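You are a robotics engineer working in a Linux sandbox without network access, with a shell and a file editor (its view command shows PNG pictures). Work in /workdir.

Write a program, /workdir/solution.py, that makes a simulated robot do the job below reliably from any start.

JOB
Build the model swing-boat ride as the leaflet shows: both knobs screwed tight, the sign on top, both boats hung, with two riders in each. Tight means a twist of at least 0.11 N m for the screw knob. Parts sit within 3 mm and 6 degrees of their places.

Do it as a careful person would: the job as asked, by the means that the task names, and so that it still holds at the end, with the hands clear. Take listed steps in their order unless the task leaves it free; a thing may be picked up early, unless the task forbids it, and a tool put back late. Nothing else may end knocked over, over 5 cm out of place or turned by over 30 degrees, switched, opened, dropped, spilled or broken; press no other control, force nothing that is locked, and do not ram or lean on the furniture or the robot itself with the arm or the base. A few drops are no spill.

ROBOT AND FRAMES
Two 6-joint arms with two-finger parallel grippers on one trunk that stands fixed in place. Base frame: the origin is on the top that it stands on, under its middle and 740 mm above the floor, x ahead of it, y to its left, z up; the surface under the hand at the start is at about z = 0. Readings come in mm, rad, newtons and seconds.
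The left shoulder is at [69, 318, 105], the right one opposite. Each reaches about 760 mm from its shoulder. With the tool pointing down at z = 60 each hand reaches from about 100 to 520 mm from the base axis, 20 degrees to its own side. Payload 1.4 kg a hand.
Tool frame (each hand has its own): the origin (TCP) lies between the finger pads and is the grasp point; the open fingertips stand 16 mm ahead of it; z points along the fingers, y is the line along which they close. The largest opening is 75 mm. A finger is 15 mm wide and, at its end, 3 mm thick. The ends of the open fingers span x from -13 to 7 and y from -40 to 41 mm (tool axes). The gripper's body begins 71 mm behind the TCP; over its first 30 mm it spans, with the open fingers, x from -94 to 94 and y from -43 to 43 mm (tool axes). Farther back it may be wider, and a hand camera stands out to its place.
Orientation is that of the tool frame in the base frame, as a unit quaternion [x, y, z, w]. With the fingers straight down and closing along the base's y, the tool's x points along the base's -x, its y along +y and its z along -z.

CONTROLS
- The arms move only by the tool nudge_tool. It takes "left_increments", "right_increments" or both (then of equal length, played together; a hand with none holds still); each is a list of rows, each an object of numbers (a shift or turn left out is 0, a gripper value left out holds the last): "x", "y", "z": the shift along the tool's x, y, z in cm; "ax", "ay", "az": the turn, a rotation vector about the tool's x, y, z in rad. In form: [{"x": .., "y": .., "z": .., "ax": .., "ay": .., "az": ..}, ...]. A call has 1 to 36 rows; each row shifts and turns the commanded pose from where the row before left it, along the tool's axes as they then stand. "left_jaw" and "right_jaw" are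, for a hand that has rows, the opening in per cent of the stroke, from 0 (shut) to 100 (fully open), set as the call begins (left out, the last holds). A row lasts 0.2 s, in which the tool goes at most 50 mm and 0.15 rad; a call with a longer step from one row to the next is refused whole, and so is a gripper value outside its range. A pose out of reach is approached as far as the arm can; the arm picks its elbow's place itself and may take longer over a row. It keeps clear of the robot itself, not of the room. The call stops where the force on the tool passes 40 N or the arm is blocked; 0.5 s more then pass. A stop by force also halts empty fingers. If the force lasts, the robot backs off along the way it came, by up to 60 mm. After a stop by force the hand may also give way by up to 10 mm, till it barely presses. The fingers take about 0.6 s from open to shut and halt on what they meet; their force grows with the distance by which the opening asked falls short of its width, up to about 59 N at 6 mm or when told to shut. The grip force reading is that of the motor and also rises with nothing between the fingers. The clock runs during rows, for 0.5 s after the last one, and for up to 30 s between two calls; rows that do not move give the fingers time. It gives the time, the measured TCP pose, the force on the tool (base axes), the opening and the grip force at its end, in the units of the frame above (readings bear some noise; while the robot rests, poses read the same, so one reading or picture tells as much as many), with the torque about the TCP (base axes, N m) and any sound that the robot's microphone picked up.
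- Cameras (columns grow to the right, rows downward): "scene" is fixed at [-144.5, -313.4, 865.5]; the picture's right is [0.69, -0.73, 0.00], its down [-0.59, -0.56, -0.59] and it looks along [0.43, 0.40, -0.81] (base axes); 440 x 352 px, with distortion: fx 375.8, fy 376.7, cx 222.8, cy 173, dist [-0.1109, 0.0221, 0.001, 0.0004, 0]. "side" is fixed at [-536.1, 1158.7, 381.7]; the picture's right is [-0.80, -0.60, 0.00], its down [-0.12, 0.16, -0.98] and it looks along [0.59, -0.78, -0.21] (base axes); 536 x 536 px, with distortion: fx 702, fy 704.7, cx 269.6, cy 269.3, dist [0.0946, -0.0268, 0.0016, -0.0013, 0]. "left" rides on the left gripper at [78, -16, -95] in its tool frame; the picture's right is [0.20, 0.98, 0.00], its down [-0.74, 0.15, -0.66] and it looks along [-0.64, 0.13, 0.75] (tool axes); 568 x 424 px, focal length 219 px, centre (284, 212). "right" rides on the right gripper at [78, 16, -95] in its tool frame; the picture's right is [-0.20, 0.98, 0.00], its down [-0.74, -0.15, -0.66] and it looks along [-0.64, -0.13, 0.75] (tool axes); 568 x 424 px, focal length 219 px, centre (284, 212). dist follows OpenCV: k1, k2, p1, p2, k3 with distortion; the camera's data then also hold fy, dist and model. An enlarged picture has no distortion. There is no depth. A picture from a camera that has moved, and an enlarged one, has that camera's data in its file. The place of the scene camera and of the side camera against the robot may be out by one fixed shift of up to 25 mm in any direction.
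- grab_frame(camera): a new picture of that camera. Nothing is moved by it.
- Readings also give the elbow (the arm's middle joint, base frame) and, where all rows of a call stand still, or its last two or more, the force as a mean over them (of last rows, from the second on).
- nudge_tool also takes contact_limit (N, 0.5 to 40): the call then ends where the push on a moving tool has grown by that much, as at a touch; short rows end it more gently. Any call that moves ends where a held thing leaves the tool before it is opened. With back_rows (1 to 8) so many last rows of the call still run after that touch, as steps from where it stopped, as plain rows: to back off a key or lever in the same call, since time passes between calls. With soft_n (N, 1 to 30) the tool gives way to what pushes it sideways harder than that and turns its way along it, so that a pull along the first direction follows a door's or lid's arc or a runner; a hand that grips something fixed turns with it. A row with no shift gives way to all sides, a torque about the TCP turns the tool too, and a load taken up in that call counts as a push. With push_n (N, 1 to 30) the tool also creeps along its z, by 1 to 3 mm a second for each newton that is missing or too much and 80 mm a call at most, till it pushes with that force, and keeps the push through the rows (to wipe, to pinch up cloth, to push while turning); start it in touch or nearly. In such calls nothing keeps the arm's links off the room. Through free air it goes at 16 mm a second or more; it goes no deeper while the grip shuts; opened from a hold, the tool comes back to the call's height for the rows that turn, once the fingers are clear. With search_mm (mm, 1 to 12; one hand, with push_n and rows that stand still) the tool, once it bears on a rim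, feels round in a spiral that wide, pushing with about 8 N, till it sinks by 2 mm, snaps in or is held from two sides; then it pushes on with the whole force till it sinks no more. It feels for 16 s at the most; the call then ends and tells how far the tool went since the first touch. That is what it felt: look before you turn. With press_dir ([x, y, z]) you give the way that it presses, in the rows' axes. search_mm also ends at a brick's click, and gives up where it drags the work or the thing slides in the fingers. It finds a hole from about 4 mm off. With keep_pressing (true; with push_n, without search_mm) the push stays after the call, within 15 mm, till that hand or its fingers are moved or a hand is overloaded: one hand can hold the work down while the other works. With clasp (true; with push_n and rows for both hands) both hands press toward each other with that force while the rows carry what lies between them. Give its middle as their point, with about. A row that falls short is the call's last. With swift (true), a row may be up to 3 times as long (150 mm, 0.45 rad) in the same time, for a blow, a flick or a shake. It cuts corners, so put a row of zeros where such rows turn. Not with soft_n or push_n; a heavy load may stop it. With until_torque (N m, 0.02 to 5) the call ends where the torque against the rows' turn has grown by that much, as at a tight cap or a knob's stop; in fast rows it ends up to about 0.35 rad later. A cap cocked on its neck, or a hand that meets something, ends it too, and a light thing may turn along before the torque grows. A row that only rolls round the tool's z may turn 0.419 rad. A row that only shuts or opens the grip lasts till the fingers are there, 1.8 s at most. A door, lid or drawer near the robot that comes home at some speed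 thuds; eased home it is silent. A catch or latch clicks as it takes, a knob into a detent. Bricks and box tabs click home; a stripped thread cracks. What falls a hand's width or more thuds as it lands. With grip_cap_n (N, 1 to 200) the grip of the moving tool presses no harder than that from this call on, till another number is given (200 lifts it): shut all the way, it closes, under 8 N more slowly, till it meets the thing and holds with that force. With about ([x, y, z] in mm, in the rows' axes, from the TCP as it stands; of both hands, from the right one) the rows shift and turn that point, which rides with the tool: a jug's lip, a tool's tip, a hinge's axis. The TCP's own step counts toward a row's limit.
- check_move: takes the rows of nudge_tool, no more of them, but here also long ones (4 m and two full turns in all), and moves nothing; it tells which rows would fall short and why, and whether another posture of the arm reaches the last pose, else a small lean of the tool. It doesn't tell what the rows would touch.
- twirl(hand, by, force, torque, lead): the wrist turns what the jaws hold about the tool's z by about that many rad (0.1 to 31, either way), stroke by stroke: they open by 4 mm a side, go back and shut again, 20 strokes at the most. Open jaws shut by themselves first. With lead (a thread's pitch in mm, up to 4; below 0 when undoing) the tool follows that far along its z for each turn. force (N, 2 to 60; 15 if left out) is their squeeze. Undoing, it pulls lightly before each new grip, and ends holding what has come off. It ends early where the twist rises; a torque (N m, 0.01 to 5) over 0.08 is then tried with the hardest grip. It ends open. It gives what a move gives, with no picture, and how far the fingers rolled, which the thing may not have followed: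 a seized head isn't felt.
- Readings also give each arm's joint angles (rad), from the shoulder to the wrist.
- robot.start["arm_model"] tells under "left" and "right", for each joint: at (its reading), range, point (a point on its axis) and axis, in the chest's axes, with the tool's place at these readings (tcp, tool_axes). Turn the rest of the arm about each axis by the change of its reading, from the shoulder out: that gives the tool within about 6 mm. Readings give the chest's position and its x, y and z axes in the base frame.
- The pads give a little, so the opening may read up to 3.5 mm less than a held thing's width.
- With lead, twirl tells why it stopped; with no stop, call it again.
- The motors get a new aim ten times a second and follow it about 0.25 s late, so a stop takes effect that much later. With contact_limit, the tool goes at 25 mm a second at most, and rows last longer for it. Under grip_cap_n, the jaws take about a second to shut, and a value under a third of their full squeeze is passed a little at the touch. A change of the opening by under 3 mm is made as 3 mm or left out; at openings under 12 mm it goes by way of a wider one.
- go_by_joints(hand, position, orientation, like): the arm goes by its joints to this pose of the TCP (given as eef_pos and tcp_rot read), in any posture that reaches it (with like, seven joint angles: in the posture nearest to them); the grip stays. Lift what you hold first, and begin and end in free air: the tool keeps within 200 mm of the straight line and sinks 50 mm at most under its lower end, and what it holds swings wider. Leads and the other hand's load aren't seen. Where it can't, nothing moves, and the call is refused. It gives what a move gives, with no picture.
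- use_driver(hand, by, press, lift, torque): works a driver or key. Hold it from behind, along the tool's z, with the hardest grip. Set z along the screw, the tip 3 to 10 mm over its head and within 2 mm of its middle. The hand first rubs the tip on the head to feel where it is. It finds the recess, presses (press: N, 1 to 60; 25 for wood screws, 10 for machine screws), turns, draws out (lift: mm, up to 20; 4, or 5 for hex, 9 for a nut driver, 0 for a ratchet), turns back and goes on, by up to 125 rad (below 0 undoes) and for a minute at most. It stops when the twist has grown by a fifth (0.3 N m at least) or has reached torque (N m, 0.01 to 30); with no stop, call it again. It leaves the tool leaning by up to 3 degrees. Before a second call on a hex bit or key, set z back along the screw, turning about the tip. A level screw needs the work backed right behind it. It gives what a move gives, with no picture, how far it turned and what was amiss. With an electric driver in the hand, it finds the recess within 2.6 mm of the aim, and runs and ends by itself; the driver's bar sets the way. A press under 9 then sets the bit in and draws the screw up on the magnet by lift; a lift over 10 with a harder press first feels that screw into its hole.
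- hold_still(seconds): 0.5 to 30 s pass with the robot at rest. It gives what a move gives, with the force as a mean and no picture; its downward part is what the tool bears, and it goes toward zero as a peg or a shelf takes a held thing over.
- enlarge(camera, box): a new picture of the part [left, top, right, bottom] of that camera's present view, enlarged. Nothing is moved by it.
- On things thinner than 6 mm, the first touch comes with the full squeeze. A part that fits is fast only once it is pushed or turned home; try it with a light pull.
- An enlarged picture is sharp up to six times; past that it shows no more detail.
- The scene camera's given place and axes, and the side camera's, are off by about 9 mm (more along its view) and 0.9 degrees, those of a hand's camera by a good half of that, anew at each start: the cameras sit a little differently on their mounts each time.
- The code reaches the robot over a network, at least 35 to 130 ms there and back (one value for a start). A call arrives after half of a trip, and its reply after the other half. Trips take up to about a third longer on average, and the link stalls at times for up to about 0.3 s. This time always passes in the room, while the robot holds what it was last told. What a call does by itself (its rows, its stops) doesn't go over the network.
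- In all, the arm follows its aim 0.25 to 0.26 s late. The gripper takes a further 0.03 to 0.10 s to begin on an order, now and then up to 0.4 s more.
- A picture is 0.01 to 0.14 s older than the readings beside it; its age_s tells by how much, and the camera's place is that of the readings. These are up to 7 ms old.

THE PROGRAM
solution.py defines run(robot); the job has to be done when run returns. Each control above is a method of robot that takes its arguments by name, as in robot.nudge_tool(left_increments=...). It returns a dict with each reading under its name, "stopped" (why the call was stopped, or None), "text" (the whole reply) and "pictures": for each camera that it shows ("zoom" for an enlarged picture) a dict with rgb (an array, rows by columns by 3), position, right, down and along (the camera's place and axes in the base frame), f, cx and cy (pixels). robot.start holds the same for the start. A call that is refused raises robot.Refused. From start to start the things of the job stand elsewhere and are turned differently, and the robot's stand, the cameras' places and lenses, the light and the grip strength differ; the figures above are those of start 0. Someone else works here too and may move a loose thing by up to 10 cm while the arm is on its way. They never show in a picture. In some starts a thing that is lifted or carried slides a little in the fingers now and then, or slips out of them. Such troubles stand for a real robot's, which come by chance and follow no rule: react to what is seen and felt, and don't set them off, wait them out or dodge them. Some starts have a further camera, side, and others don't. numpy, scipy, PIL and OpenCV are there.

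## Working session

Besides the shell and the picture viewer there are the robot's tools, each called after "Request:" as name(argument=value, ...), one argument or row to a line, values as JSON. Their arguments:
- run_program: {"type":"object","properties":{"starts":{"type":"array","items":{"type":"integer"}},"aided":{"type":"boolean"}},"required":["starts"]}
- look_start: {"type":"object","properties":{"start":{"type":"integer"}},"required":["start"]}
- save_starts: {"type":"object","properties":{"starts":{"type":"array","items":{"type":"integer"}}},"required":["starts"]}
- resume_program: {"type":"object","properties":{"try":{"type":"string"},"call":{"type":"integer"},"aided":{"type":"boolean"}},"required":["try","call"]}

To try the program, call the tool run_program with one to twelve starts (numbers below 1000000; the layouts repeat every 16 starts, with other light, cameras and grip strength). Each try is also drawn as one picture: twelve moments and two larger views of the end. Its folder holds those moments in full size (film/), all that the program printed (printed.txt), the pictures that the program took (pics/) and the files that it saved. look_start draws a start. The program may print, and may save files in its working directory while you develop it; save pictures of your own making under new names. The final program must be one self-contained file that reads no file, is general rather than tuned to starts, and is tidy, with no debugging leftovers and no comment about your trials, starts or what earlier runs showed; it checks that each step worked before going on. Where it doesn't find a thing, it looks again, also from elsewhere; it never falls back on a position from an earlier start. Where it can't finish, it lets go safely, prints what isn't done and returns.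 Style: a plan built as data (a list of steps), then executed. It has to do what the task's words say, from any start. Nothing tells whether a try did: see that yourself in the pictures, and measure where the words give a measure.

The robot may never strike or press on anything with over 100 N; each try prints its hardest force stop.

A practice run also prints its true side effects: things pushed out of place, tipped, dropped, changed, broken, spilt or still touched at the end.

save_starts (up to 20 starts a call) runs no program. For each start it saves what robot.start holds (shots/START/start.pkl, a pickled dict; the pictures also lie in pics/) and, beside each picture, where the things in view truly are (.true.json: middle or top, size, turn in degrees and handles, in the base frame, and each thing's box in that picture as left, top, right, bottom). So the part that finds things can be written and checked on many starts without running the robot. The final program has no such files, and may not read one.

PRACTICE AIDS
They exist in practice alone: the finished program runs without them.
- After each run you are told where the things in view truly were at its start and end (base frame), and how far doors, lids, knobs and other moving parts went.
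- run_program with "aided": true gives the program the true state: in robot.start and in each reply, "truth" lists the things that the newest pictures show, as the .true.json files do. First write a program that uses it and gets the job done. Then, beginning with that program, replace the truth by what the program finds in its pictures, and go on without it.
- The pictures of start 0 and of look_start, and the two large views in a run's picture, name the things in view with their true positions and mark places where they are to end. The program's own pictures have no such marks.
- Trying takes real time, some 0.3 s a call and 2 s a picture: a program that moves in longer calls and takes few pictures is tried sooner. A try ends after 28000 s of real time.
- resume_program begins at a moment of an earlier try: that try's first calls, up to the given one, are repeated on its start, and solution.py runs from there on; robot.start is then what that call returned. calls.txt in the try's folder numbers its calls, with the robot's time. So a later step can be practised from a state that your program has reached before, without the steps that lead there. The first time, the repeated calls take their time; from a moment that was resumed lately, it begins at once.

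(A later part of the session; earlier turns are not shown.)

Request:
run_program(
  starts=[8004,8005,8006,8007,8008,8009,8010,8011,8012,8013,8014,8015],
)

```text
start 8004: the program ran to its end; ended at 1665 s after 964 calls; force stops 0; side effects: none; picture: runs/076_start8004/film.png
truly, at the start (base frame, mm): ride base middle [285.0, 182.0, 11.0], turned -89.0 degrees; a-frame middle [368.0, 519.0, 91.0], turned -77.0 degrees; a-frame middle [390.0, 422.0, 91.0], turned -77.0 degrees; cross beam middle [194.0, 447.0, 34.0], turned -77.0 degrees; swing boat middle [399.0, -34.0, 88.0], turned -93.0 degrees; swing boat middle [394.0, -134.0, 88.0], turned -93.0 degrees; rider doll middle [230.0, -11.0, 39.0], turned -93.0 degrees; rider doll middle [227.0, -66.0, 39.0], turned -93.0 degrees; rider doll middle [225.0, -121.0, 39.0], turned -93.0 degrees; rider doll middle [222.0, -176.0, 39.0], turned -93.0 degrees; ride sign middle [291.0, -99.0, 33.0], turned -93.0 degrees; screw knob middle [256.0, 493.0, 34.0], turned -77.0 degrees; screw knob middle [279.0, 395.0, 34.0], turned -77.0 degrees; frame board middle [301.0, 473.0, 14.0], turned -77.0 degrees; boat board middle [326.0, -101.0, 10.0], turned -93.0 degrees
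truly, at the end (base frame, mm): ride base middle [315.0, 181.0, 11.0], turned -71.0 degrees; a-frame middle [282.0, 275.0, 93.0], turned 109.0 degrees; a-frame middle [347.0, 86.0, 93.0], turned -71.0 degrees; cross beam middle [314.0, 181.0, 163.0], turned 109.0 degrees; swing boat middle [330.0, 133.0, 124.0], turned -71.0 degrees; swing boat middle [297.0, 228.0, 124.0], turned -71.0 degrees; rider doll middle [357.0, 143.0, 85.0], turned 94.0 degrees; rider doll middle [303.0, 124.0, 85.0], turned -75.0 degrees; rider doll middle [325.0, 237.0, 85.0], turned 116.0 degrees; rider doll middle [270.0, 218.0, 86.0], turned 78.0 degrees; ride sign middle [315.0, 181.0, 181.0], turned -70.0 degrees; screw knob middle [282.0, 275.0, 183.0], turned 127.0 degrees; screw knob middle [347.0, 86.0, 183.0], turned 63.0 degrees; frame board middle [301.0, 473.0, 14.0], turned -77.0 degrees
The ride is built.

start 8005: the program ran to its end; ended at 1612 s after 913 calls; force stops 0; side effects: none; picture: runs/076_start8005/film.png
truly, at the start (base frame, mm): ride base middle [297.0, 271.0, 11.0], turned -97.0 degrees; a-frame middle [384.0, 596.0, 91.0], turned -82.0 degrees; a-frame middle [397.0, 497.0, 91.0], turned -82.0 degrees; cross beam middle [205.0, 542.0, 34.0], turned -82.0 degrees; swing boat middle [400.0, 57.0, 88.0], turned -88.0 degrees; swing boat middle [404.0, -43.0, 88.0], turned -88.0 degrees; rider doll middle [229.0, 65.0, 39.0], turned -88.0 degrees; rider doll middle [231.0, 10.0, 39.0], turned -88.0 degrees; rider doll middle [234.0, -45.0, 39.0], turned -88.0 degrees; rider doll middle [236.0, -100.0, 39.0], turned -88.0 degrees; ride sign middle [298.0, -18.0, 33.0], turned -88.0 degrees; screw knob middle [270.0, 581.0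, 34.0], turned -82.0 degrees; screw knob middle [283.0, 482.0, 34.0], turned -82.0 degrees; swing-boat ride leaflet middle [598.0, 305.0, 133.0], turned -91.0 degrees; frame board middle [314.0, 557.0, 14.0], turned -82.0 degrees; boat board middle [333.0, -16.0, 10.0], turned -88.0 degrees
truly, at the end (base frame, mm): ride base middle [329.0, 268.0, 11.0], turned -55.0 degrees; a-frame middle [272.0, 350.0, 93.0], turned 124.0 degrees; a-frame middle [386.0, 186.0, 93.0], turned 125.0 degrees; cross beam middle [329.0, 268.0, 163.0], turned 125.0 degrees; swing boat middle [357.0, 227.0, 124.0], turned -55.0 degrees; swing boat middle [300.0, 308.0, 124.0], turned -55.0 degrees; rider doll middle [381.0, 244.0, 85.0], turned 111.0 degrees; rider doll middle [334.0, 211.0, 85.0], turned -49.0 degrees; rider doll middle [323.0, 325.0, 85.0], turned 117.0 degrees; rider doll middle [276.0, 291.0, 86.0], turned -41.0 degrees; ride sign middle [330.0, 268.0, 181.0], turned -56.0 degrees; screw knob middle [272.0, 350.0, 183.0], turned 126.0 degrees; screw knob middle [386.0, 186.0, 183.0], turned 59.0 degrees; frame board middle [314.0, 557.0, 14.0], turned -82.0 degrees
The ride is built.

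start 8006: the program ran to its end; ended at 1768 s after 1088 calls; force stops 0; side effects: none; picture: runs/076_start8006/film.png
truly, at the start (base frame, mm): ride base middle [263.0, 163.0, 11.0], turned -107.0 degrees; a-frame middle [395.0, 508.0, 91.0], turned -84.0 degrees; a-frame middle [406.0, 409.0, 91.0], turned -84.0 degrees; cross beam middle [214.0, 458.0, 34.0], turned -84.0 degrees; swing boat middle [395.0, -78.0, 88.0], turned -86.0 degrees; swing boat middle [402.0, -177.0, 88.0], turned -86.0 degrees; rider doll middle [225.0, -74.0, 39.0], turned -86.0 degrees; rider doll middle [229.0, -129.0, 39.0], turned -86.0 degrees; rider doll middle [232.0, -184.0, 39.0], turned -86.0 degrees; rider doll middle [236.0, -239.0, 39.0], turned -86.0 degrees; ride sign middle [295.0, -155.0, 33.0], turned -86.0 degrees; screw knob middle [280.0, 495.0, 34.0], turned -84.0 degrees; screw knob middle [292.0, 396.0, 34.0], turned -84.0 degrees; boat board middle [330.0, -152.0, 10.0], turned -86.0 degrees; frame board middle [323.0, 470.0, 14.0], turned -84.0 degrees; brown carton left bottom flap middle [320.0, 680.0, -242.0], turned to 0.0 degrees (shut 90.0, open 0.0)
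truly, at the end (base frame, mm): ride base middle [268.0, 158.0, 11.0], turned -75.0 degrees; a-frame middle [241.0, 254.0, 93.0], turned 105.0 degrees; a-frame middle [295.0, 63.0, 93.0], turned -75.0 degrees; cross beam middle [267.0, 158.0, 163.0], turned 106.0 degrees; swing boat middle [281.0, 110.0, 124.0], turned -74.0 degrees; swing boat middle [253.0, 206.0, 124.0], turned -74.0 degrees; rider doll middle [309.0, 117.0, 85.0], turned 107.0 degrees; rider doll middle [252.0, 101.0, 85.0], turned 72.0 degrees; rider doll middle [281.0, 213.0, 85.0], turned 142.0 degrees; rider doll middle [224.0, 198.0, 86.0], turned 11.0 degrees; ride sign middle [268.0, 158.0, 181.0], turned -74.0 degrees; screw knob middle [241.0, 254.0, 183.0], turned -64.0 degrees; screw knob middle [295.0, 63.0, 183.0], turned -117.0 degrees; frame board middle [323.0, 470.0, 14.0], turned -84.0 degrees
truly, parts that move: brown carton left bottom flap turns from 90 (shut) to 0 (open) degrees: 0 at the start, 0 to 0 on the way, 0 at the end; brown carton front bottom flap turns from 90 (shut) to 0 (open) degrees: 0 at the start, 0 to 0 on the way, 0 at the end
mount far rider of the right boat: the rider can't be brought to its place as it is held
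The ride is built.

start 8007: the program ran to its end; ended at 1652 s after 1024 calls; force stops 0; side effects: none; picture: runs/076_start8007/film.png
truly, at the start (base frame, mm): ride base middle [308.0, 291.0, 11.0], turned -67.0 degrees; a-frame middle [387.0, 611.0, 91.0], turned -88.0 degrees; a-frame middle [391.0, 511.0, 91.0], turned -88.0 degrees; cross beam middle [203.0, 575.0, 34.0], turned -88.0 degrees; swing boat middle [399.0, 33.0, 88.0], turned -92.0 degrees; swing boat middle [395.0, -67.0, 88.0], turned -92.0 degrees; rider doll middle [229.0, 54.0, 39.0], turned -92.0 degrees; rider doll middle [227.0, -1.0, 39.0], turned -92.0 degrees; rider doll middle [225.0, -56.0, 39.0], turned -92.0 degrees; rider doll middle [223.0, -111.0, 39.0], turned -92.0 degrees; ride sign middle [291.0, -33.0, 33.0], turned -92.0 degrees; screw knob middle [272.0, 607.0, 34.0], turned -88.0 degrees; screw knob middle [276.0, 508.0, 34.0], turned -88.0 degrees; swing-boat ride leaflet middle [602.0, 234.0, 133.0], turned -90.0 degrees; boat board middle [326.0, -34.0, 10.0], turned -92.0 degrees; frame board middle [313.0, 579.0, 14.0], turned -88.0 degrees
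truly, at the end (base frame, mm): ride base middle [301.0, 288.0, 11.0], turned -42.0 degrees; a-frame middle [227.0, 355.0, 93.0], turned 138.0 degrees; a-frame middle [376.0, 222.0, 93.0], turned 138.0 degrees; cross beam middle [301.0, 289.0, 163.0], turned 138.0 degrees; swing boat middle [339.0, 255.0, 124.0], turned -42.0 degrees; swing boat middle [263.0, 323.0, 124.0], turned -42.0 degrees; rider doll middle [358.0, 277.0, 85.0], turned 137.0 degrees; rider doll middle [319.0, 233.0, 85.0], turned -56.0 degrees; rider doll middle [282.0, 345.0, 85.0], turned 135.0 degrees; rider doll middle [244.0, 301.0, 85.0], turned -29.0 degrees; ride sign middle [301.0, 289.0, 181.0], turned -41.0 degrees; screw knob middle [227.0, 355.0, 183.0], turned -141.0 degrees; screw knob middle [376.0, 222.0, 183.0], turned 115.0 degrees; frame board middle [313.0, 579.0, 14.0], turned -88.0 degrees
The ride is built.

start 8008: the program ran to its end; ended at 1661 s after 980 calls; force stops 0; side effects: none; picture: runs/076_start8008/film.png
truly, at the start (base frame, mm): ride base middle [229.0, 178.0, 11.0], turned -91.0 degrees; a-frame middle [345.0, 497.0, 91.0], turned -99.0 degrees; a-frame middle [328.0, 398.0, 91.0], turned -99.0 degrees; cross beam middle [157.0, 497.0, 34.0], turned -99.0 degrees; swing boat middle [345.0, -23.0, 88.0], turned -88.0 degrees; swing boat middle [348.0, -123.0, 88.0], turned -88.0 degrees; rider doll middle [175.0, -13.0, 39.0], turned -88.0 degrees; rider doll middle [177.0, -68.0, 39.0], turned -88.0 degrees; rider doll middle [178.0, -123.0, 39.0], turned -88.0 degrees; rider doll middle [180.0, -178.0, 39.0], turned -88.0 degrees; ride sign middle [242.0, -96.0, 33.0], turned -88.0 degrees; screw knob middle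 [231.0, 515.0, 34.0], turned -99.0 degrees; screw knob middle [215.0, 417.0, 34.0], turned -99.0 degrees; swing-boat ride leaflet middle [556.0, 150.0, 133.0], turned -92.0 degrees; frame board middle [266.0, 479.0, 14.0], turned -99.0 degrees; boat board middle [277.0, -95.0, 10.0], turned -88.0 degrees
truly, at the end (base frame, mm): ride base middle [291.0, 197.0, 11.0], turned -61.0 degrees; a-frame middle [242.0, 285.0, 93.0], turned 118.0 degrees; a-frame middle [339.0, 110.0, 93.0], turned 119.0 degrees; cross beam middle [291.0, 198.0, 163.0], turned 119.0 degrees; swing boat middle [314.0, 154.0, 124.0], turned -61.0 degrees; swing boat middle [267.0, 241.0, 124.0], turned -61.0 degrees; rider doll middle [340.0, 169.0, 85.0], turned 123.0 degrees; rider doll middle [289.0, 141.0, 85.0], turned -61.0 degrees; rider doll middle [293.0, 255.0, 86.0], turned 135.0 degrees; rider doll middle [242.0, 228.0, 85.0], turned 73.0 degrees; ride sign middle [291.0, 198.0, 181.0], turned -61.0 degrees; screw knob middle [242.0, 285.0, 183.0], turned 97.0 degrees; screw knob middle [339.0, 110.0, 183.0], turned -164.0 degrees; frame board middle [266.0, 479.0, 14.0], turned -99.0 degrees
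mount far rider of the left boat: the rider can't be brought to its place as it is held
The ride is built.

start 8009: the program ran to its end; ended at 1729 s after 1030 calls; force stops 0; side effects: none; picture: runs/076_start8009/film.png
truly, at the start (base frame, mm): ride base middle [292.0, 173.0, 11.0], turned -85.0 degrees; a-frame middle [378.0, 476.0, 91.0], turned -90.0 degrees; a-frame middle [379.0, 376.0, 91.0], turned -90.0 degrees; cross beam middle [193.0, 445.0, 34.0], turned -90.0 degrees; swing boat middle [404.0, -62.0, 88.0], turned -91.0 degrees; swing boat middle [403.0, -162.0, 88.0], turned -91.0 degrees; rider doll middle [235.0, -45.0, 39.0], turned -91.0 degrees; rider doll middle [234.0, -100.0, 39.0], turned -91.0 degrees; rider doll middle [233.0, -155.0, 39.0], turned -91.0 degrees; rider doll middle [233.0, -210.0, 39.0], turned -91.0 degrees; ride sign middle [299.0, -130.0, 33.0], turned -91.0 degrees; screw knob middle [263.0, 475.0, 34.0], turned -90.0 degrees; screw knob middle [264.0, 375.0, 34.0], turned -90.0 degrees; boat board middle [334.0, -131.0, 10.0], turned -91.0 degrees; frame board middle [303.0, 445.0, 14.0], turned -90.0 degrees
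truly, at the end (base frame, mm): ride base middle [285.0, 174.0, 11.0], turned -71.0 degrees; a-frame middle [252.0, 268.0, 93.0], turned 109.0 degrees; a-frame middle [318.0, 80.0, 93.0], turned -70.0 degrees; cross beam middle [285.0, 174.0, 163.0], turned 110.0 degrees; swing boat middle [302.0, 127.0, 124.0], turned -70.0 degrees; swing boat middle [268.0, 221.0, 124.0], turned -70.0 degrees; rider doll middle [329.0, 137.0, 85.0], turned 109.0 degrees; rider doll middle [274.0, 117.0, 85.0], turned -63.0 degrees; rider doll middle [295.0, 231.0, 85.0], turned 125.0 degrees; rider doll middle [240.0, 210.0, 86.0], turned 12.0 degrees; ride sign middle [286.0, 173.0, 181.0], turned -70.0 degrees; screw knob middle [252.0, 268.0, 183.0], turned -59.0 degrees; screw knob middle [318.0, 80.0, 183.0], turned -114.0 degrees; frame board middle [303.0, 445.0, 14.0], turned -90.0 degrees
The ride is built.

start 8010: the program ran to its end; ended at 1758 s after 998 calls; force stops 0; side effects: none; picture: runs/076_start8010/film.png
truly, at the start (base frame, mm): ride base middle [325.0, 275.0, 11.0], turned -72.0 degrees; a-frame middle [383.0, 621.0, 91.0], turned -80.0 degrees; a-frame middle [400.0, 523.0, 91.0], turned -80.0 degrees; cross beam middle [206.0, 560.0, 34.0], turned -80.0 degrees; swing boat middle [400.0, 55.0, 88.0], turned -90.0 degrees; swing boat middle [400.0, -45.0, 88.0], turned -90.0 degrees; rider doll middle [230.0, 70.0, 39.0], turned -90.0 degrees; rider doll middle [230.0, 15.0, 39.0], turned -90.0 degrees; rider doll middle [230.0, -40.0, 39.0], turned -90.0 degrees; rider doll middle [230.0, -95.0, 39.0], turned -90.0 degrees; ride sign middle [295.0, -15.0, 33.0], turned -90.0 degrees; screw knob middle [270.0, 602.0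, 34.0], turned -80.0 degrees; screw knob middle [287.0, 503.0, 34.0], turned -80.0 degrees; swing-boat ride leaflet middle [603.0, 264.0, 133.0], turned -89.0 degrees; boat board middle [330.0, -15.0, 10.0], turned -90.0 degrees; frame board middle [315.0, 579.0, 14.0], turned -80.0 degrees
truly, at the end (base frame, mm): ride base middle [320.0, 267.0, 11.0], turned -44.0 degrees; a-frame middle [248.0, 337.0, 93.0], turned 135.0 degrees; a-frame middle [391.0, 197.0, 93.0], turned 136.0 degrees; cross beam middle [319.0, 267.0, 163.0], turned 135.0 degrees; swing boat middle [355.0, 232.0, 124.0], turned -45.0 degrees; swing boat middle [284.0, 301.0, 124.0], turned -45.0 degrees; rider doll middle [375.0, 253.0, 85.0], turned 121.0 degrees; rider doll middle [334.0, 211.0, 85.0], turned -49.0 degrees; rider doll middle [303.0, 320.0, 85.0], turned 131.0 degrees; rider doll middle [263.0, 279.0, 86.0], turned -40.0 degrees; ride sign middle [320.0, 267.0, 181.0], turned -43.0 degrees; screw knob middle [248.0, 337.0, 183.0], turned 141.0 degrees; screw knob middle [391.0, 197.0, 183.0], turned 68.0 degrees; frame board middle [315.0, 579.0, 14.0], turned -80.0 degrees
The ride is built.

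start 8011: the program ran to its end; ended at 1584 s after 963 calls; force stops 0; side effects: none; picture: runs/076_start8011/film.png
truly, at the start (base frame, mm): ride base middle [323.0, 261.0, 11.0], turned -91.0 degrees; a-frame middle [394.0, 582.0, 91.0], turned -92.0 degrees; a-frame middle [391.0, 482.0, 91.0], turned -92.0 degrees; cross beam middle [208.0, 558.0, 34.0], turned -92.0 degrees; swing boat middle [401.0, 67.0, 88.0], turned -88.0 degrees; swing boat middle [405.0, -33.0, 88.0], turned -88.0 degrees; rider doll middle [231.0, 76.0, 39.0], turned -88.0 degrees; rider doll middle [233.0, 21.0, 39.0], turned -88.0 degrees; rider doll middle [235.0, -34.0, 39.0], turned -88.0 degrees; rider doll middle [236.0, -89.0, 39.0], turned -88.0 degrees; ride sign middle [299.0, -7.0, 33.0], turned -88.0 degrees; screw knob middle [279.0, 586.0, 34.0], turned -92.0 degrees; screw knob middle [276.0, 486.0, 34.0], turned -92.0 degrees; swing-boat ride leaflet middle [609.0, 265.0, 133.0], turned -92.0 degrees; frame board middle [318.0, 555.0, 14.0], turned -92.0 degrees; boat board middle [334.0, -5.0, 10.0], turned -88.0 degrees
truly, at the end (base frame, mm): ride base middle [319.0, 276.0, 11.0], turned -42.0 degrees; a-frame middle [245.0, 343.0, 93.0], turned 137.0 degrees; a-frame middle [393.0, 209.0, 93.0], turned 138.0 degrees; cross beam middle [320.0, 277.0, 163.0], turned 138.0 degrees; swing boat middle [356.0, 243.0, 124.0], turned -42.0 degrees; swing boat middle [282.0, 310.0, 124.0], turned -42.0 degrees; rider doll middle [375.0, 264.0, 85.0], turned 116.0 degrees; rider doll middle [337.0, 221.0, 85.0], turned -47.0 degrees; rider doll middle [301.0, 331.0, 85.0], turned 115.0 degrees; rider doll middle [263.0, 288.0, 86.0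], turned -39.0 degrees; ride sign middle [320.0, 276.0, 181.0], turned -41.0 degrees; screw knob middle [245.0, 343.0, 183.0], turned 139.0 degrees; screw knob middle [393.0, 209.0, 183.0], turned 89.0 degrees; frame board middle [318.0, 555.0, 14.0], turned -92.0 degrees
truly, parts that move: brown carton back bottom flap turns from 90 (shut) to 0 (open) degrees: 0 at the start, 0 to 0 on the way, 0 at the end
The ride is built.

start 8012: the program ran to its end; ended at 1674 s after 1013 calls; force stops 0; side effects: none; picture: runs/076_start8012/film.png
truly, at the start (base frame, mm): ride base middle [329.0, 139.0, 11.0], turned -96.0 degrees; a-frame middle [392.0, 474.0, 91.0], turned -81.0 degrees; a-frame middle [406.0, 376.0, 91.0], turned -81.0 degrees; cross beam middle [213.0, 417.0, 34.0], turned -81.0 degrees; swing boat middle [397.0, -86.0, 88.0], turned -89.0 degrees; swing boat middle [399.0, -186.0, 88.0], turned -89.0 degrees; rider doll middle [227.0, -75.0, 39.0], turned -89.0 degrees; rider doll middle [228.0, -130.0, 39.0], turned -89.0 degrees; rider doll middle [229.0, -185.0, 39.0], turned -89.0 degrees; rider doll middle [231.0, -240.0, 39.0], turned -89.0 degrees; ride sign middle [294.0, -158.0, 33.0], turned -89.0 degrees; screw knob middle [278.0, 457.0, 34.0], turned -81.0 degrees; screw knob middle [293.0, 359.0, 34.0], turned -81.0 degrees; boat board middle [329.0, -158.0, 10.0], turned -89.0 degrees; frame board middle [322.0, 434.0, 14.0], turned -81.0 degrees; swing-boat ride leaflet middle [598.0, 91.0, 133.0], turned -92.0 degrees
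truly, at the end (base frame, mm): ride base middle [293.0, 152.0, 11.0], turned -74.0 degrees; a-frame middle [265.0, 248.0, 93.0], turned 106.0 degrees; a-frame middle [321.0, 56.0, 93.0], turned -74.0 degrees; cross beam middle [293.0, 153.0, 163.0], turned 107.0 degrees; swing boat middle [307.0, 104.0, 124.0], turned -73.0 degrees; swing boat middle [278.0, 200.0, 124.0], turned -73.0 degrees; rider doll middle [335.0, 113.0, 85.0], turned 93.0 degrees; rider doll middle [279.0, 95.0, 85.0], turned -61.0 degrees; rider doll middle [305.0, 208.0, 85.0], turned -89.0 degrees; rider doll middle [249.0, 192.0, 86.0], turned 82.0 degrees; ride sign middle [293.0, 153.0, 181.0], turned -73.0 degrees; screw knob middle [265.0, 248.0, 183.0], turned -50.0 degrees; screw knob middle [321.0, 56.0, 183.0], turned -122.0 degrees; frame board middle [322.0, 434.0, 14.0], turned -81.0 degrees
The ride is built.

start 8013: the program ran to its end; ended at 1746 s after 1005 calls; force stops 0; side effects: none; picture: runs/076_start8013/film.png
truly, at the start (base frame, mm): ride base middle [272.0, 217.0, 11.0], turned -113.0 degrees; a-frame middle [355.0, 548.0, 91.0], turned -95.0 degrees; a-frame middle [346.0, 448.0, 91.0], turned -95.0 degrees; cross beam middle [168.0, 534.0, 34.0], turned -95.0 degrees; swing boat middle [350.0, 5.0, 88.0], turned -90.0 degrees; swing boat middle [350.0, -95.0, 88.0], turned -90.0 degrees; rider doll middle [180.0, 20.0, 39.0], turned -90.0 degrees; rider doll middle [180.0, -35.0, 39.0], turned -90.0 degrees; rider doll middle [180.0, -90.0, 39.0], turned -90.0 degrees; rider doll middle [180.0, -145.0, 39.0], turned -90.0 degrees; ride sign middle [245.0, -65.0, 33.0], turned -90.0 degrees; screw knob middle [240.0,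 558.0, 34.0], turned -95.0 degrees; screw knob middle [232.0, 458.0, 34.0], turned -95.0 degrees; swing-boat ride leaflet middle [554.0, 228.0, 133.0], turned -87.0 degrees; frame board middle [277.0, 524.0, 14.0], turned -95.0 degrees; boat board middle [280.0, -65.0, 10.0], turned -90.0 degrees
truly, at the end (base frame, mm): ride base middle [277.0, 217.0, 11.0], turned -66.0 degrees; a-frame middle [236.0, 308.0, 93.0], turned 114.0 degrees; a-frame middle [317.0, 126.0, 93.0], turned 114.0 degrees; cross beam middle [277.0, 216.0, 163.0], turned 114.0 degrees; swing boat middle [298.0, 170.0, 124.0], turned -66.0 degrees; swing boat middle [257.0, 261.0, 124.0], turned -66.0 degrees; rider doll middle [324.0, 182.0, 85.0], turned 118.0 degrees; rider doll middle [270.0, 158.0, 85.0], turned -57.0 degrees; rider doll middle [284.0, 274.0, 85.0], turned 126.0 degrees; rider doll middle [230.0, 250.0, 85.0], turned 85.0 degrees; ride sign middle [277.0, 216.0, 181.0], turned -65.0 degrees; screw knob middle [236.0, 308.0, 183.0], turned 173.0 degrees; screw knob middle [317.0, 126.0, 183.0], turned 72.0 degrees; frame board middle [277.0, 524.0, 14.0], turned -95.0 degrees
truly, parts that move: brown carton left bottom flap turns from 90 (shut) to 0 (open) degrees: 0 at the start, 0 to 0 on the way, 0 at the end
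The ride is built.

start 8014: the program ran to its end; ended at 1726 s after 975 calls; force stops 0; side effects: none; picture: runs/076_start8014/film.png
truly, at the start (base frame, mm): ride base middle [327.0, 184.0, 11.0], turned -84.0 degrees; a-frame middle [387.0, 491.0, 91.0], turned -94.0 degrees; a-frame middle [380.0, 391.0, 91.0], turned -94.0 degrees; cross beam middle [201.0, 474.0, 34.0], turned -94.0 degrees; swing boat middle [403.0, -30.0, 88.0], turned -92.0 degrees; swing boat middle [398.0, -130.0, 88.0], turned -92.0 degrees; rider doll middle [233.0, -8.0, 39.0], turned -92.0 degrees; rider doll middle [231.0, -63.0, 39.0], turned -92.0 degrees; rider doll middle [229.0, -118.0, 39.0], turned -92.0 degrees; rider doll middle [226.0, -173.0, 39.0], turned -92.0 degrees; ride sign middle [295.0, -96.0, 33.0], turned -92.0 degrees; screw knob middle [273.0, 499.0, 34.0], turned -94.0 degrees; screw knob middle [265.0, 399.0, 34.0], turned -94.0 degrees; frame board middle [310.0, 466.0, 14.0], turned -94.0 degrees; boat board middle [330.0, -97.0, 10.0], turned -92.0 degrees
truly, at the end (base frame, mm): ride base middle [314.0, 200.0, 11.0], turned -68.0 degrees; a-frame middle [278.0, 292.0, 93.0], turned 112.0 degrees; a-frame middle [351.0, 108.0, 93.0], turned 112.0 degrees; cross beam middle [314.0, 200.0, 163.0], turned 112.0 degrees; swing boat middle [332.0, 155.0, 124.0], turned -68.0 degrees; swing boat middle [295.0, 246.0, 124.0], turned -68.0 degrees; rider doll middle [359.0, 166.0, 85.0], turned 97.0 degrees; rider doll middle [305.0, 144.0, 85.0], turned -62.0 degrees; rider doll middle [322.0, 256.0, 85.0], turned 123.0 degrees; rider doll middle [267.0, 235.0, 86.0], turned 95.0 degrees; ride sign middle [314.0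, 200.0, 181.0], turned -67.0 degrees; screw knob middle [278.0, 292.0, 183.0], turned 122.0 degrees; screw knob middle [351.0, 108.0, 183.0], turned 40.0 degrees; frame board middle [310.0, 466.0, 14.0], turned -94.0 degrees
The ride is built.

start 8015: the program ran to its end; ended at 1846 s after 1058 calls; force stops 0; side effects: none; picture: runs/076_start8015/film.png
truly, at the start (base frame, mm): ride base middle [270.0, 80.0, 11.0], turned -63.0 degrees; a-frame middle [376.0, 423.0, 91.0], turned -88.0 degrees; a-frame middle [379.0, 323.0, 91.0], turned -88.0 degrees; cross beam middle [192.0, 386.0, 34.0], turned -88.0 degrees; swing boat middle [394.0, -163.0, 88.0], turned -88.0 degrees; swing boat middle [397.0, -262.0, 88.0], turned -88.0 degrees; rider doll middle [223.0, -153.0, 39.0], turned -88.0 degrees; rider doll middle [225.0, -208.0, 39.0], turned -88.0 degrees; rider doll middle [227.0, -263.0, 39.0], turned -88.0 degrees; rider doll middle [229.0, -318.0, 39.0], turned -88.0 degrees; ride sign middle [291.0, -236.0, 33.0], turned -88.0 degrees; screw knob middle [261.0, 419.0, 34.0], turned -88.0 degrees; screw knob middle [265.0, 319.0, 34.0], turned -88.0 degrees; boat board middle [326.0, -235.0, 10.0], turned -88.0 degrees; frame board middle [302.0, 390.0, 14.0], turned -88.0 degrees; swing-boat ride leaflet middle [605.0, 95.0, 133.0], turned -94.0 degrees
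truly, at the end (base frame, mm): ride base middle [274.0, 109.0, 11.0], turned -83.0 degrees; a-frame middle [262.0, 208.0, 93.0], turned 96.0 degrees; a-frame middle [286.0, 10.0, 93.0], turned -83.0 degrees; cross beam middle [274.0, 110.0, 163.0], turned 96.0 degrees; swing boat middle [280.0, 60.0, 124.0], turned -84.0 degrees; swing boat middle [268.0, 159.0, 124.0], turned -84.0 degrees; rider doll middle [308.0, 64.0, 85.0], turned 127.0 degrees; rider doll middle [251.0, 58.0, 85.0], turned -8.0 degrees; rider doll middle [295.0, 162.0, 84.0], turned -29.0 degrees; rider doll middle [239.0, 155.0, 86.0], turned 24.0 degrees; ride sign middle [274.0, 110.0, 181.0], turned -84.0 degrees; screw knob middle [262.0, 208.0, 183.0], turned 83.0 degrees; screw knob middle [286.0, 10.0, 183.0], turned -116.0 degrees; frame board middle [302.0, 390.0, 14.0], turned -88.0 degrees; boat board middle [326.0, -235.0, 10.0], turned -88.0 degrees
truly, parts that move: brown carton front bottom flap turns from 90 (shut) to 0 (open) degrees: 0 at the start, 0 to 0 on the way, 0 at the end; brown carton left bottom flap turns from 90 (shut) to 0 (open) degrees: 0 at the start, 0 to 0 on the way, 0 at the end
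The ride is built.
```

```bash
cd /workdir; cmp solution.py final_v3.py && echo same; cat > /tmp/chk.py <<'E'
import numpy as np
# base(x,y,turn); frames x2; beam; boats x2; riders x4; sign; knobs x2 ; turns of frames, beam, boats, sign
D={
8004:([315,181,-71],[282,275,347,86,314,181,330,133,297,228,357,143,303,124,325,237,270,218,315,181,282,275,347,86],[109,-71,109,-71,-71,-70]),
8005:([329,268,-55],[272,350,386,186,329,268,357,227,300,308,381,244,334,211,323,325,276,291,330,268,272,350,386,186],[124,125,125,-55,-55,-56]),
8006:([268,158,-75],[241,254,295,63,267,158,281,110,253,206,309,117,252,101,281,213,224,198,268,158,241,254,295,63],[105,-75,106,-74,-74,-74]),
8007:([301,288,-42],[227,355,376,222,301,289,339,255,263,323,358,277,319,233,282,345,244,301,301,289,227,355,376,222],[138,138,138,-42,-42,-41]),
8008:([291,197,-61],[242,285,339,110,291,198,314,154,267,241,340,169,289,141,293,255,242,228,291,198,242,285,339,110],[118,119,119,-61,-61,-61]),
8009:([285,174,-71],[252,268,318,80,285,174,302,127,268,221,329,137,274,117,295,231,240,210,286,173,252,268,318,80],[109,-70,110,-70,-70,-70]),
8010:([320,267,-44],[248,337,391,197,319,267,355,232,284,301,375,253,334,211,303,320,263,279,320,267,248,337,391,197],[135,136,135,-45,-45,-43]),
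8011:([319,276,-42],[245,343,393,209,320,277,356,243,282,310,375,264,337,221,301,331,263,288,320,276,245,343,393,209],[137,138,138,-42,-42,-41]),
8012:([293,152,-74],[265,248,321,56,293,153,307,104,278,200,335,113,279,95,305,208,249,192,293,153,265,248,321,56],[106,-74,107,-73,-73,-73]),
8013:([277,217,-66],[236,308,317,126,277,216,298,170,257,261,324,182,270,158,284,274,230,250,277,216,236,308,317,126],[114,114,114,-66,-66,-65]),
8014:([314,200,-68],[278,292,351,108,314,200,332,155,295,246,359,166,305,144,322,256,267,235,314,200,278,292,351,108],[112,112,112,-68,-68,-67]),
8015:([274,109,-83],[262,208,286,10,274,110,280,60,268,159,308,64,251,58,295,162,239,155,274,110,262,208,286,10],[96,-83,96,-84,-84,-84]),
}
N=np.array([(-100,0),(100,0),(0,0),(50,0),(-50,0),(50,29),(50,-29),(-50,29),(-50,-29),(0,0),(-100,0),(100,0)],float)
nm='fr fr beam boat boat r r r r sign kn kn'.split()
for s,(b,p,t) in D.items():
    P=np.reshape(p,(-1,2))-b[:2]; f=P[1]-P[0]; a=np.arctan2(f[1],f[0]); R=np.array([[np.cos(a),-np.sin(a)],[np.sin(a),np.cos(a)]])
    L=P@R; e=np.linalg.norm(L-N,axis=1)
    eb=[np.linalg.norm(L[5+i]-L[3+i//2]-(N[5+i]-N[3+i//2])) for i in range(4)]
    print(s,'worst mm %.1f (%s)'%(e.max(),nm[e.argmax()]),'boats',e[3:5].round(1),'riders vs boat %.1f'%max(eb),'worst turn',max(abs((x-b[2]+90)%180-90) for x in t))
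E
python3 /tmp/chk.py; cat runs/076_*/printed.txt; grep -il "thud\|crack" runs/076_*/calls.txt
```

```text
same
8004 worst mm 1.8 (boat) boats [1.5 1.8] riders vs boat 0.7 worst turn 1
8005 worst mm 1.6 (r) boats [0.5 1.2] riders vs boat 1.0 worst turn 1
8006 worst mm 2.5 (r) boats [0.6 1.4] riders vs boat 1.6 worst turn 1
8007 worst mm 2.3 (r) boats [0.8 1.8] riders vs boat 0.8 worst turn 1
8008 worst mm 2.0 (r) boats [1.4 0.4] riders vs boat 1.1 worst turn 1
8009 worst mm 1.9 (r) boats [0.5 0.5] riders vs boat 1.5 worst turn 1
8010 worst mm 3.1 (r) boats [0.7 1. ] riders vs boat 2.2 worst turn 1
8011 worst mm 1.4 (beam) boats [0.6 0.4] riders vs boat 0.7 worst turn 1
8012 worst mm 2.2 (r) boats [0. 1.] riders vs boat 1.2 worst turn 1
8013 worst mm 1.7 (r) boats [1.5 1.7] riders vs boat 1.5 worst turn 1
8014 worst mm 1.8 (r) boats [1.5 0.7] riders vs boat 1.1 worst turn 1
8015 worst mm 2.1 (r) boats [0.6 0.4] riders vs boat 1.9 worst turn 1
The ride is built.
The ride is built.
mount far rider of the right boat: the rider can't be brought to its place as it is held
The ride is built.
The ride is built.
mount far rider of the left boat: the rider can't be brought to its place as it is held
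The ride is built.
The ride is built.
The ride is built.
The ride is built.
The ride is built.
The ride is built.
The ride is built.
The ride is built.
```

View /workdir/runs/076_start8013/film.png

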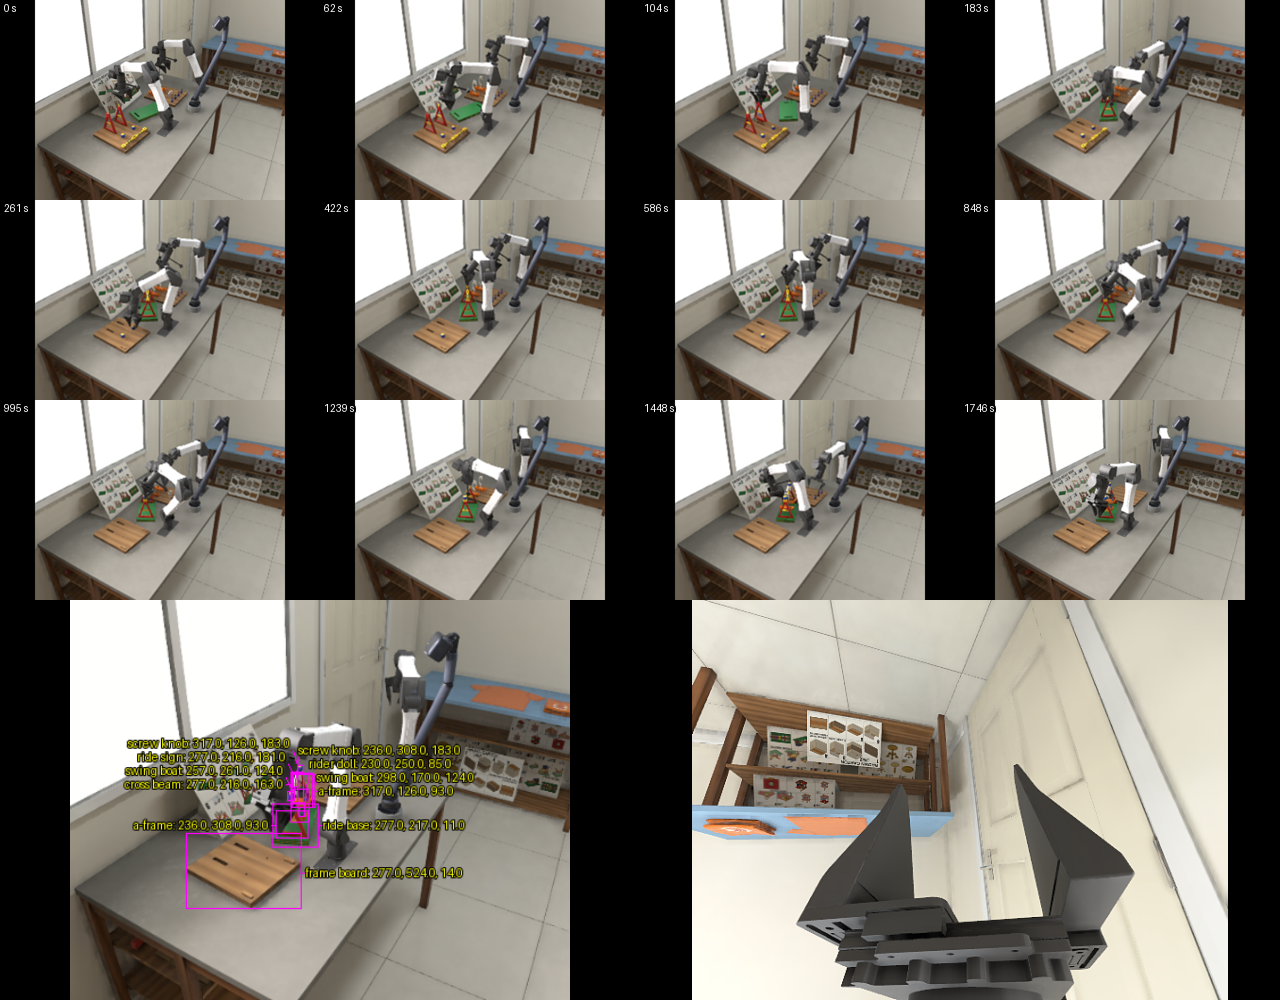

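```bash
cd /workdir; sed -n 300,312p runs/076_start8010/calls.txt | cut -c1-220; cat runs/076_*/calls.txt | cut -c1-400 | grep -i -c "stop\|left the\|sound"; grep -n "class Screwing" -A125 solution.py
```

```text
300 533.0 s nudge_tool
301 534.8 s nudge_tool
302 541.5 s nudge_tool
303 542.4 s nudge_tool
304 543.4 s nudge_tool
305 550.0 s nudge_tool
306 550.1 s enlarge
307 551.2 s nudge_tool
308 552.9 s nudge_tool
309 559.6 s nudge_tool
310 560.4 s nudge_tool
311 561.5 s nudge_tool
312 568.1 s nudge_tool
0
1835:class Screwing:
1836-    """Turns a knob down its stud stroke by stroke, with a grip so light that it slips once the knob is seated.
1837-
1838-    A firm grip then turns it on till the base begins to follow on the table, which takes some 0.24 N m,
1839-    or till the soft wrist lags so far behind its aim that the twist is as great.
1840-    """
1841-    LIGHT_GRIP, STEP, LAG_LIMIT = 15, 5, 1.9
1842-
1843-    def __init__(self, hands, arm, knob, place):
1844-        self.hands, self.arm, self.knob, self.place = hands, arm, knob, place
1845-        self.grip, self.first, self.last = self.widest_sweep()
1846-        self.angle = self.first
1847-
1848-    def widest_sweep(self):
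1849-        """The grip that can turn the knob the farthest at a time, with the first and last angle of a stroke."""
1850-        place, (hold,), sweeps = self.place(), HOLDS["knob"], []
1851-        ends = self.hands.ends(self.arm, self.knob, [place, place @ shift(z=hold.hover)])
1852-        for _, azimuth, tilt in ends:
1853-            keys = [(hold, (azimuth - turned) % 360, tilt) for turned in range(0, 131, 10)]
1854-            merits = [ends[key] for key in itertools.takewhile(ends.__contains__, keys)]
1855-            worth = len(merits) + min(merits) + np.mean(merits) - abs(tilt - 15) / 15
1856-            sweeps.append((worth, azimuth, tilt, len(merits) - 1))
1857-        _, azimuth, tilt, steps = max(sweeps, default=(0, 0, 0, 0))
1858-        if steps < 3:
1859-            raise Setback("the hand has no room to turn the knob")
1860-        return Grip(hold, 0, tilt), azimuth, azimuth - 10 * steps
1861-
1862-    @property
1863-    def height(self):
1864-        return apply(inverse(self.place()), self.knob.pose[:3, 3])[2]
1865-
1866-    def at(self, angle, up=0.0):
1867-        return self.place() @ shift(z=self.height + up) @ spin(Z, angle) @ self.grip.pose
1868-
1869-    def sweep(self, end, gripping):
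1870-        """Turns the hand about the knob's axis; gives how far (degrees) it stays behind."""
1871-        angles = np.linspace(self.angle, end, int(abs(end - self.angle) / 13) + 2)[1:]
1872-        up = gap(self.at(self.angle), self.arm.pose)[2] - 2 if gripping else 0
1873-        postures = [self.arm.joints_near(self.at(angle, up)) for angle in angles]
1874-        self.angle = end
1875-        self.hands.follow(self.arm, postures, 26, not gripping)
1876-        return np.degrees(gap(self.at(end), self.arm.pose)[5])
1877-
1878-    def aim(self, up=0.0):
1879-        """Sees how high the knob stands, and centres the open fingers on it."""
1880-        hands, arm = self.hands, self.arm
1881-        self.knob.put(hands.base, self.place() @ shift(z=self.height), spread(0.4, 0.4, 0.4, 0.3, 0.3))
1882-        hands.base.loosen(STANDING * 0.5)
1883-        hands.look([arm], self.place()[:3, 3] + 10 * Z, 28)
1884-        if np.linalg.norm(gap(arm.pose, self.at(self.angle, up))[:3]) > 1.5:
1885-            hands.glide(arm, self.at(self.angle, up))
1886-
1887-    def facing(self):
1888-        """Sees how the base is turned (rad)."""
1889-        self.hands.base.loosen(spread(1, 1, 0.05, 0.02, 0.02, 3), self.place())
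1890-        self.hands.study([self.hands.view(arm) for arm in self.hands.arms])
1891-        return np.radians(heading(self.place()))
1892-
1893-    @contextlib.contextmanager
1894-    def stroke(self, force):
1895-        """Within this, the fingers hold the knob at the beginning of a stroke."""
1896-        hands, arm = self.hands, self.arm
1897-        if self.angle != self.first:
1898-            self.sweep(self.first, False)
1899-        self.aim()
1900-        try:
1901-            hands.jaw(arm, 0, force)
1902-            if arm.width < self.grip.width - 4:
1903-                raise Setback("the knob is not on its stud")
1904-            yield
1905-        finally:
1906-            hands.send(arm, [arm.q])
1907-            hands.jaw(arm, self.grip.release)
1908-
1909-    def resists(self):
1910-        """Turns in short steps; tells whether the knob is tight before the stroke ends."""
1911-        lags, facing = [0, 0], self.facing()
1912-        while self.angle > self.last:
1913-            lags = lags[-2:] + [self.sweep(self.angle - self.STEP, True)]
1914-            before, facing = facing, self.facing()
1915-            if np.median(lags) > self.LAG_LIMIT or np.degrees(wrap(before - facing)) > 0.4 * self.STEP:
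1916-                return True
1917-        return False
1918-
1919-    def run(self):
1920-        hands, arm, hover = self.hands, self.arm, self.grip.hover
1921-        poses = [self.at(angle, up) for angle in range(self.last, self.first + 1, 10) for up in (0, hover)]
1922-        hands.make_way(arm, poses)
1923-        hands.jaw(arm, self.grip.release)
1924-        hands.travel(arm, self.at(self.angle, hover))
1925-        hands.post(poses, self.place()[:3, 3], 60)
1926-        hands.check(arm, hands.base, hands.base.pose)
1927-        for up in (hover / 2, 0):
1928-            self.aim(up)
1929-        for _ in range(0, int(360 * self.height / PITCH), self.first - self.last):
1930-            with self.stroke(self.LIGHT_GRIP):
1931-                self.sweep(self.last, True)
1932-        if self.height > 2:
1933-            raise Setback("the knob does not go down its thread")
1934-        for _ in range(0, 720, self.first - self.last):
1935-            with self.stroke(FULL_GRIP):
1936-                if self.resists():
1937-                    break
1938-        else:
1939-            raise Setback("the knob does not get tight")
1940-        self.knob.put(hands.base, self.place(), spread(0.3, 0.3, 0.15, 0.2, 0.2))
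1941-        hands.glide(arm, self.at(self.angle, hover))
1942-
1943-
1944-# ---------------------------------------------------------------- the plan
1945-
1946-# Kind: the shifts from its place that the part passes (the last is where it is brought first),
1947-# the height over its origin and the radius of the spot where it meets the model, and its play when it is let go.
1948-Way = collections.namedtuple("Way", "stations height radius play", defaults=[(0, 0, 0)])
1949-WAYS = {
1950-    "frame": Way([(0, 0, 0), (0, 0, 30)], 0, 52),
1951-    "beam": Way([(0, 0, 0), (0, 0, 33)], 0, 115),
1952-    "knob": Way([(0, 0, 0), (0, 0, 22)], 5, 30, (0, 0, 6.5)),
1953-    "sign": Way([(0, 0, 0), (0, 0, 23)], 5, 40),
1954-    "boat": Way([(0, 0, 0), (0, 0, 17), (0, 35, 17), (0, 70, 17)], PIVOT, 45, (4.5, 0, 0)),
1955-    "rider": Way([(0, 0, SEAT_DEPTH - 6), (0, 0, SEAT_DEPTH + 15)], SEAT_DEPTH, 30),
1956-}
1957-# What is gripped: how far aslant (degrees) it should stand, how far it may be shifted (mm), the gain worth a move.
1958-# The knobs' last twist turns the base back by some degrees.
1959-FACINGS = {"base": (62, 96, 0.5), "ride": (53, 0, 1.8)}
1960-Step = collections.namedtuple("Step", "action name kind place on", defaults=(None, None, "base"))
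```

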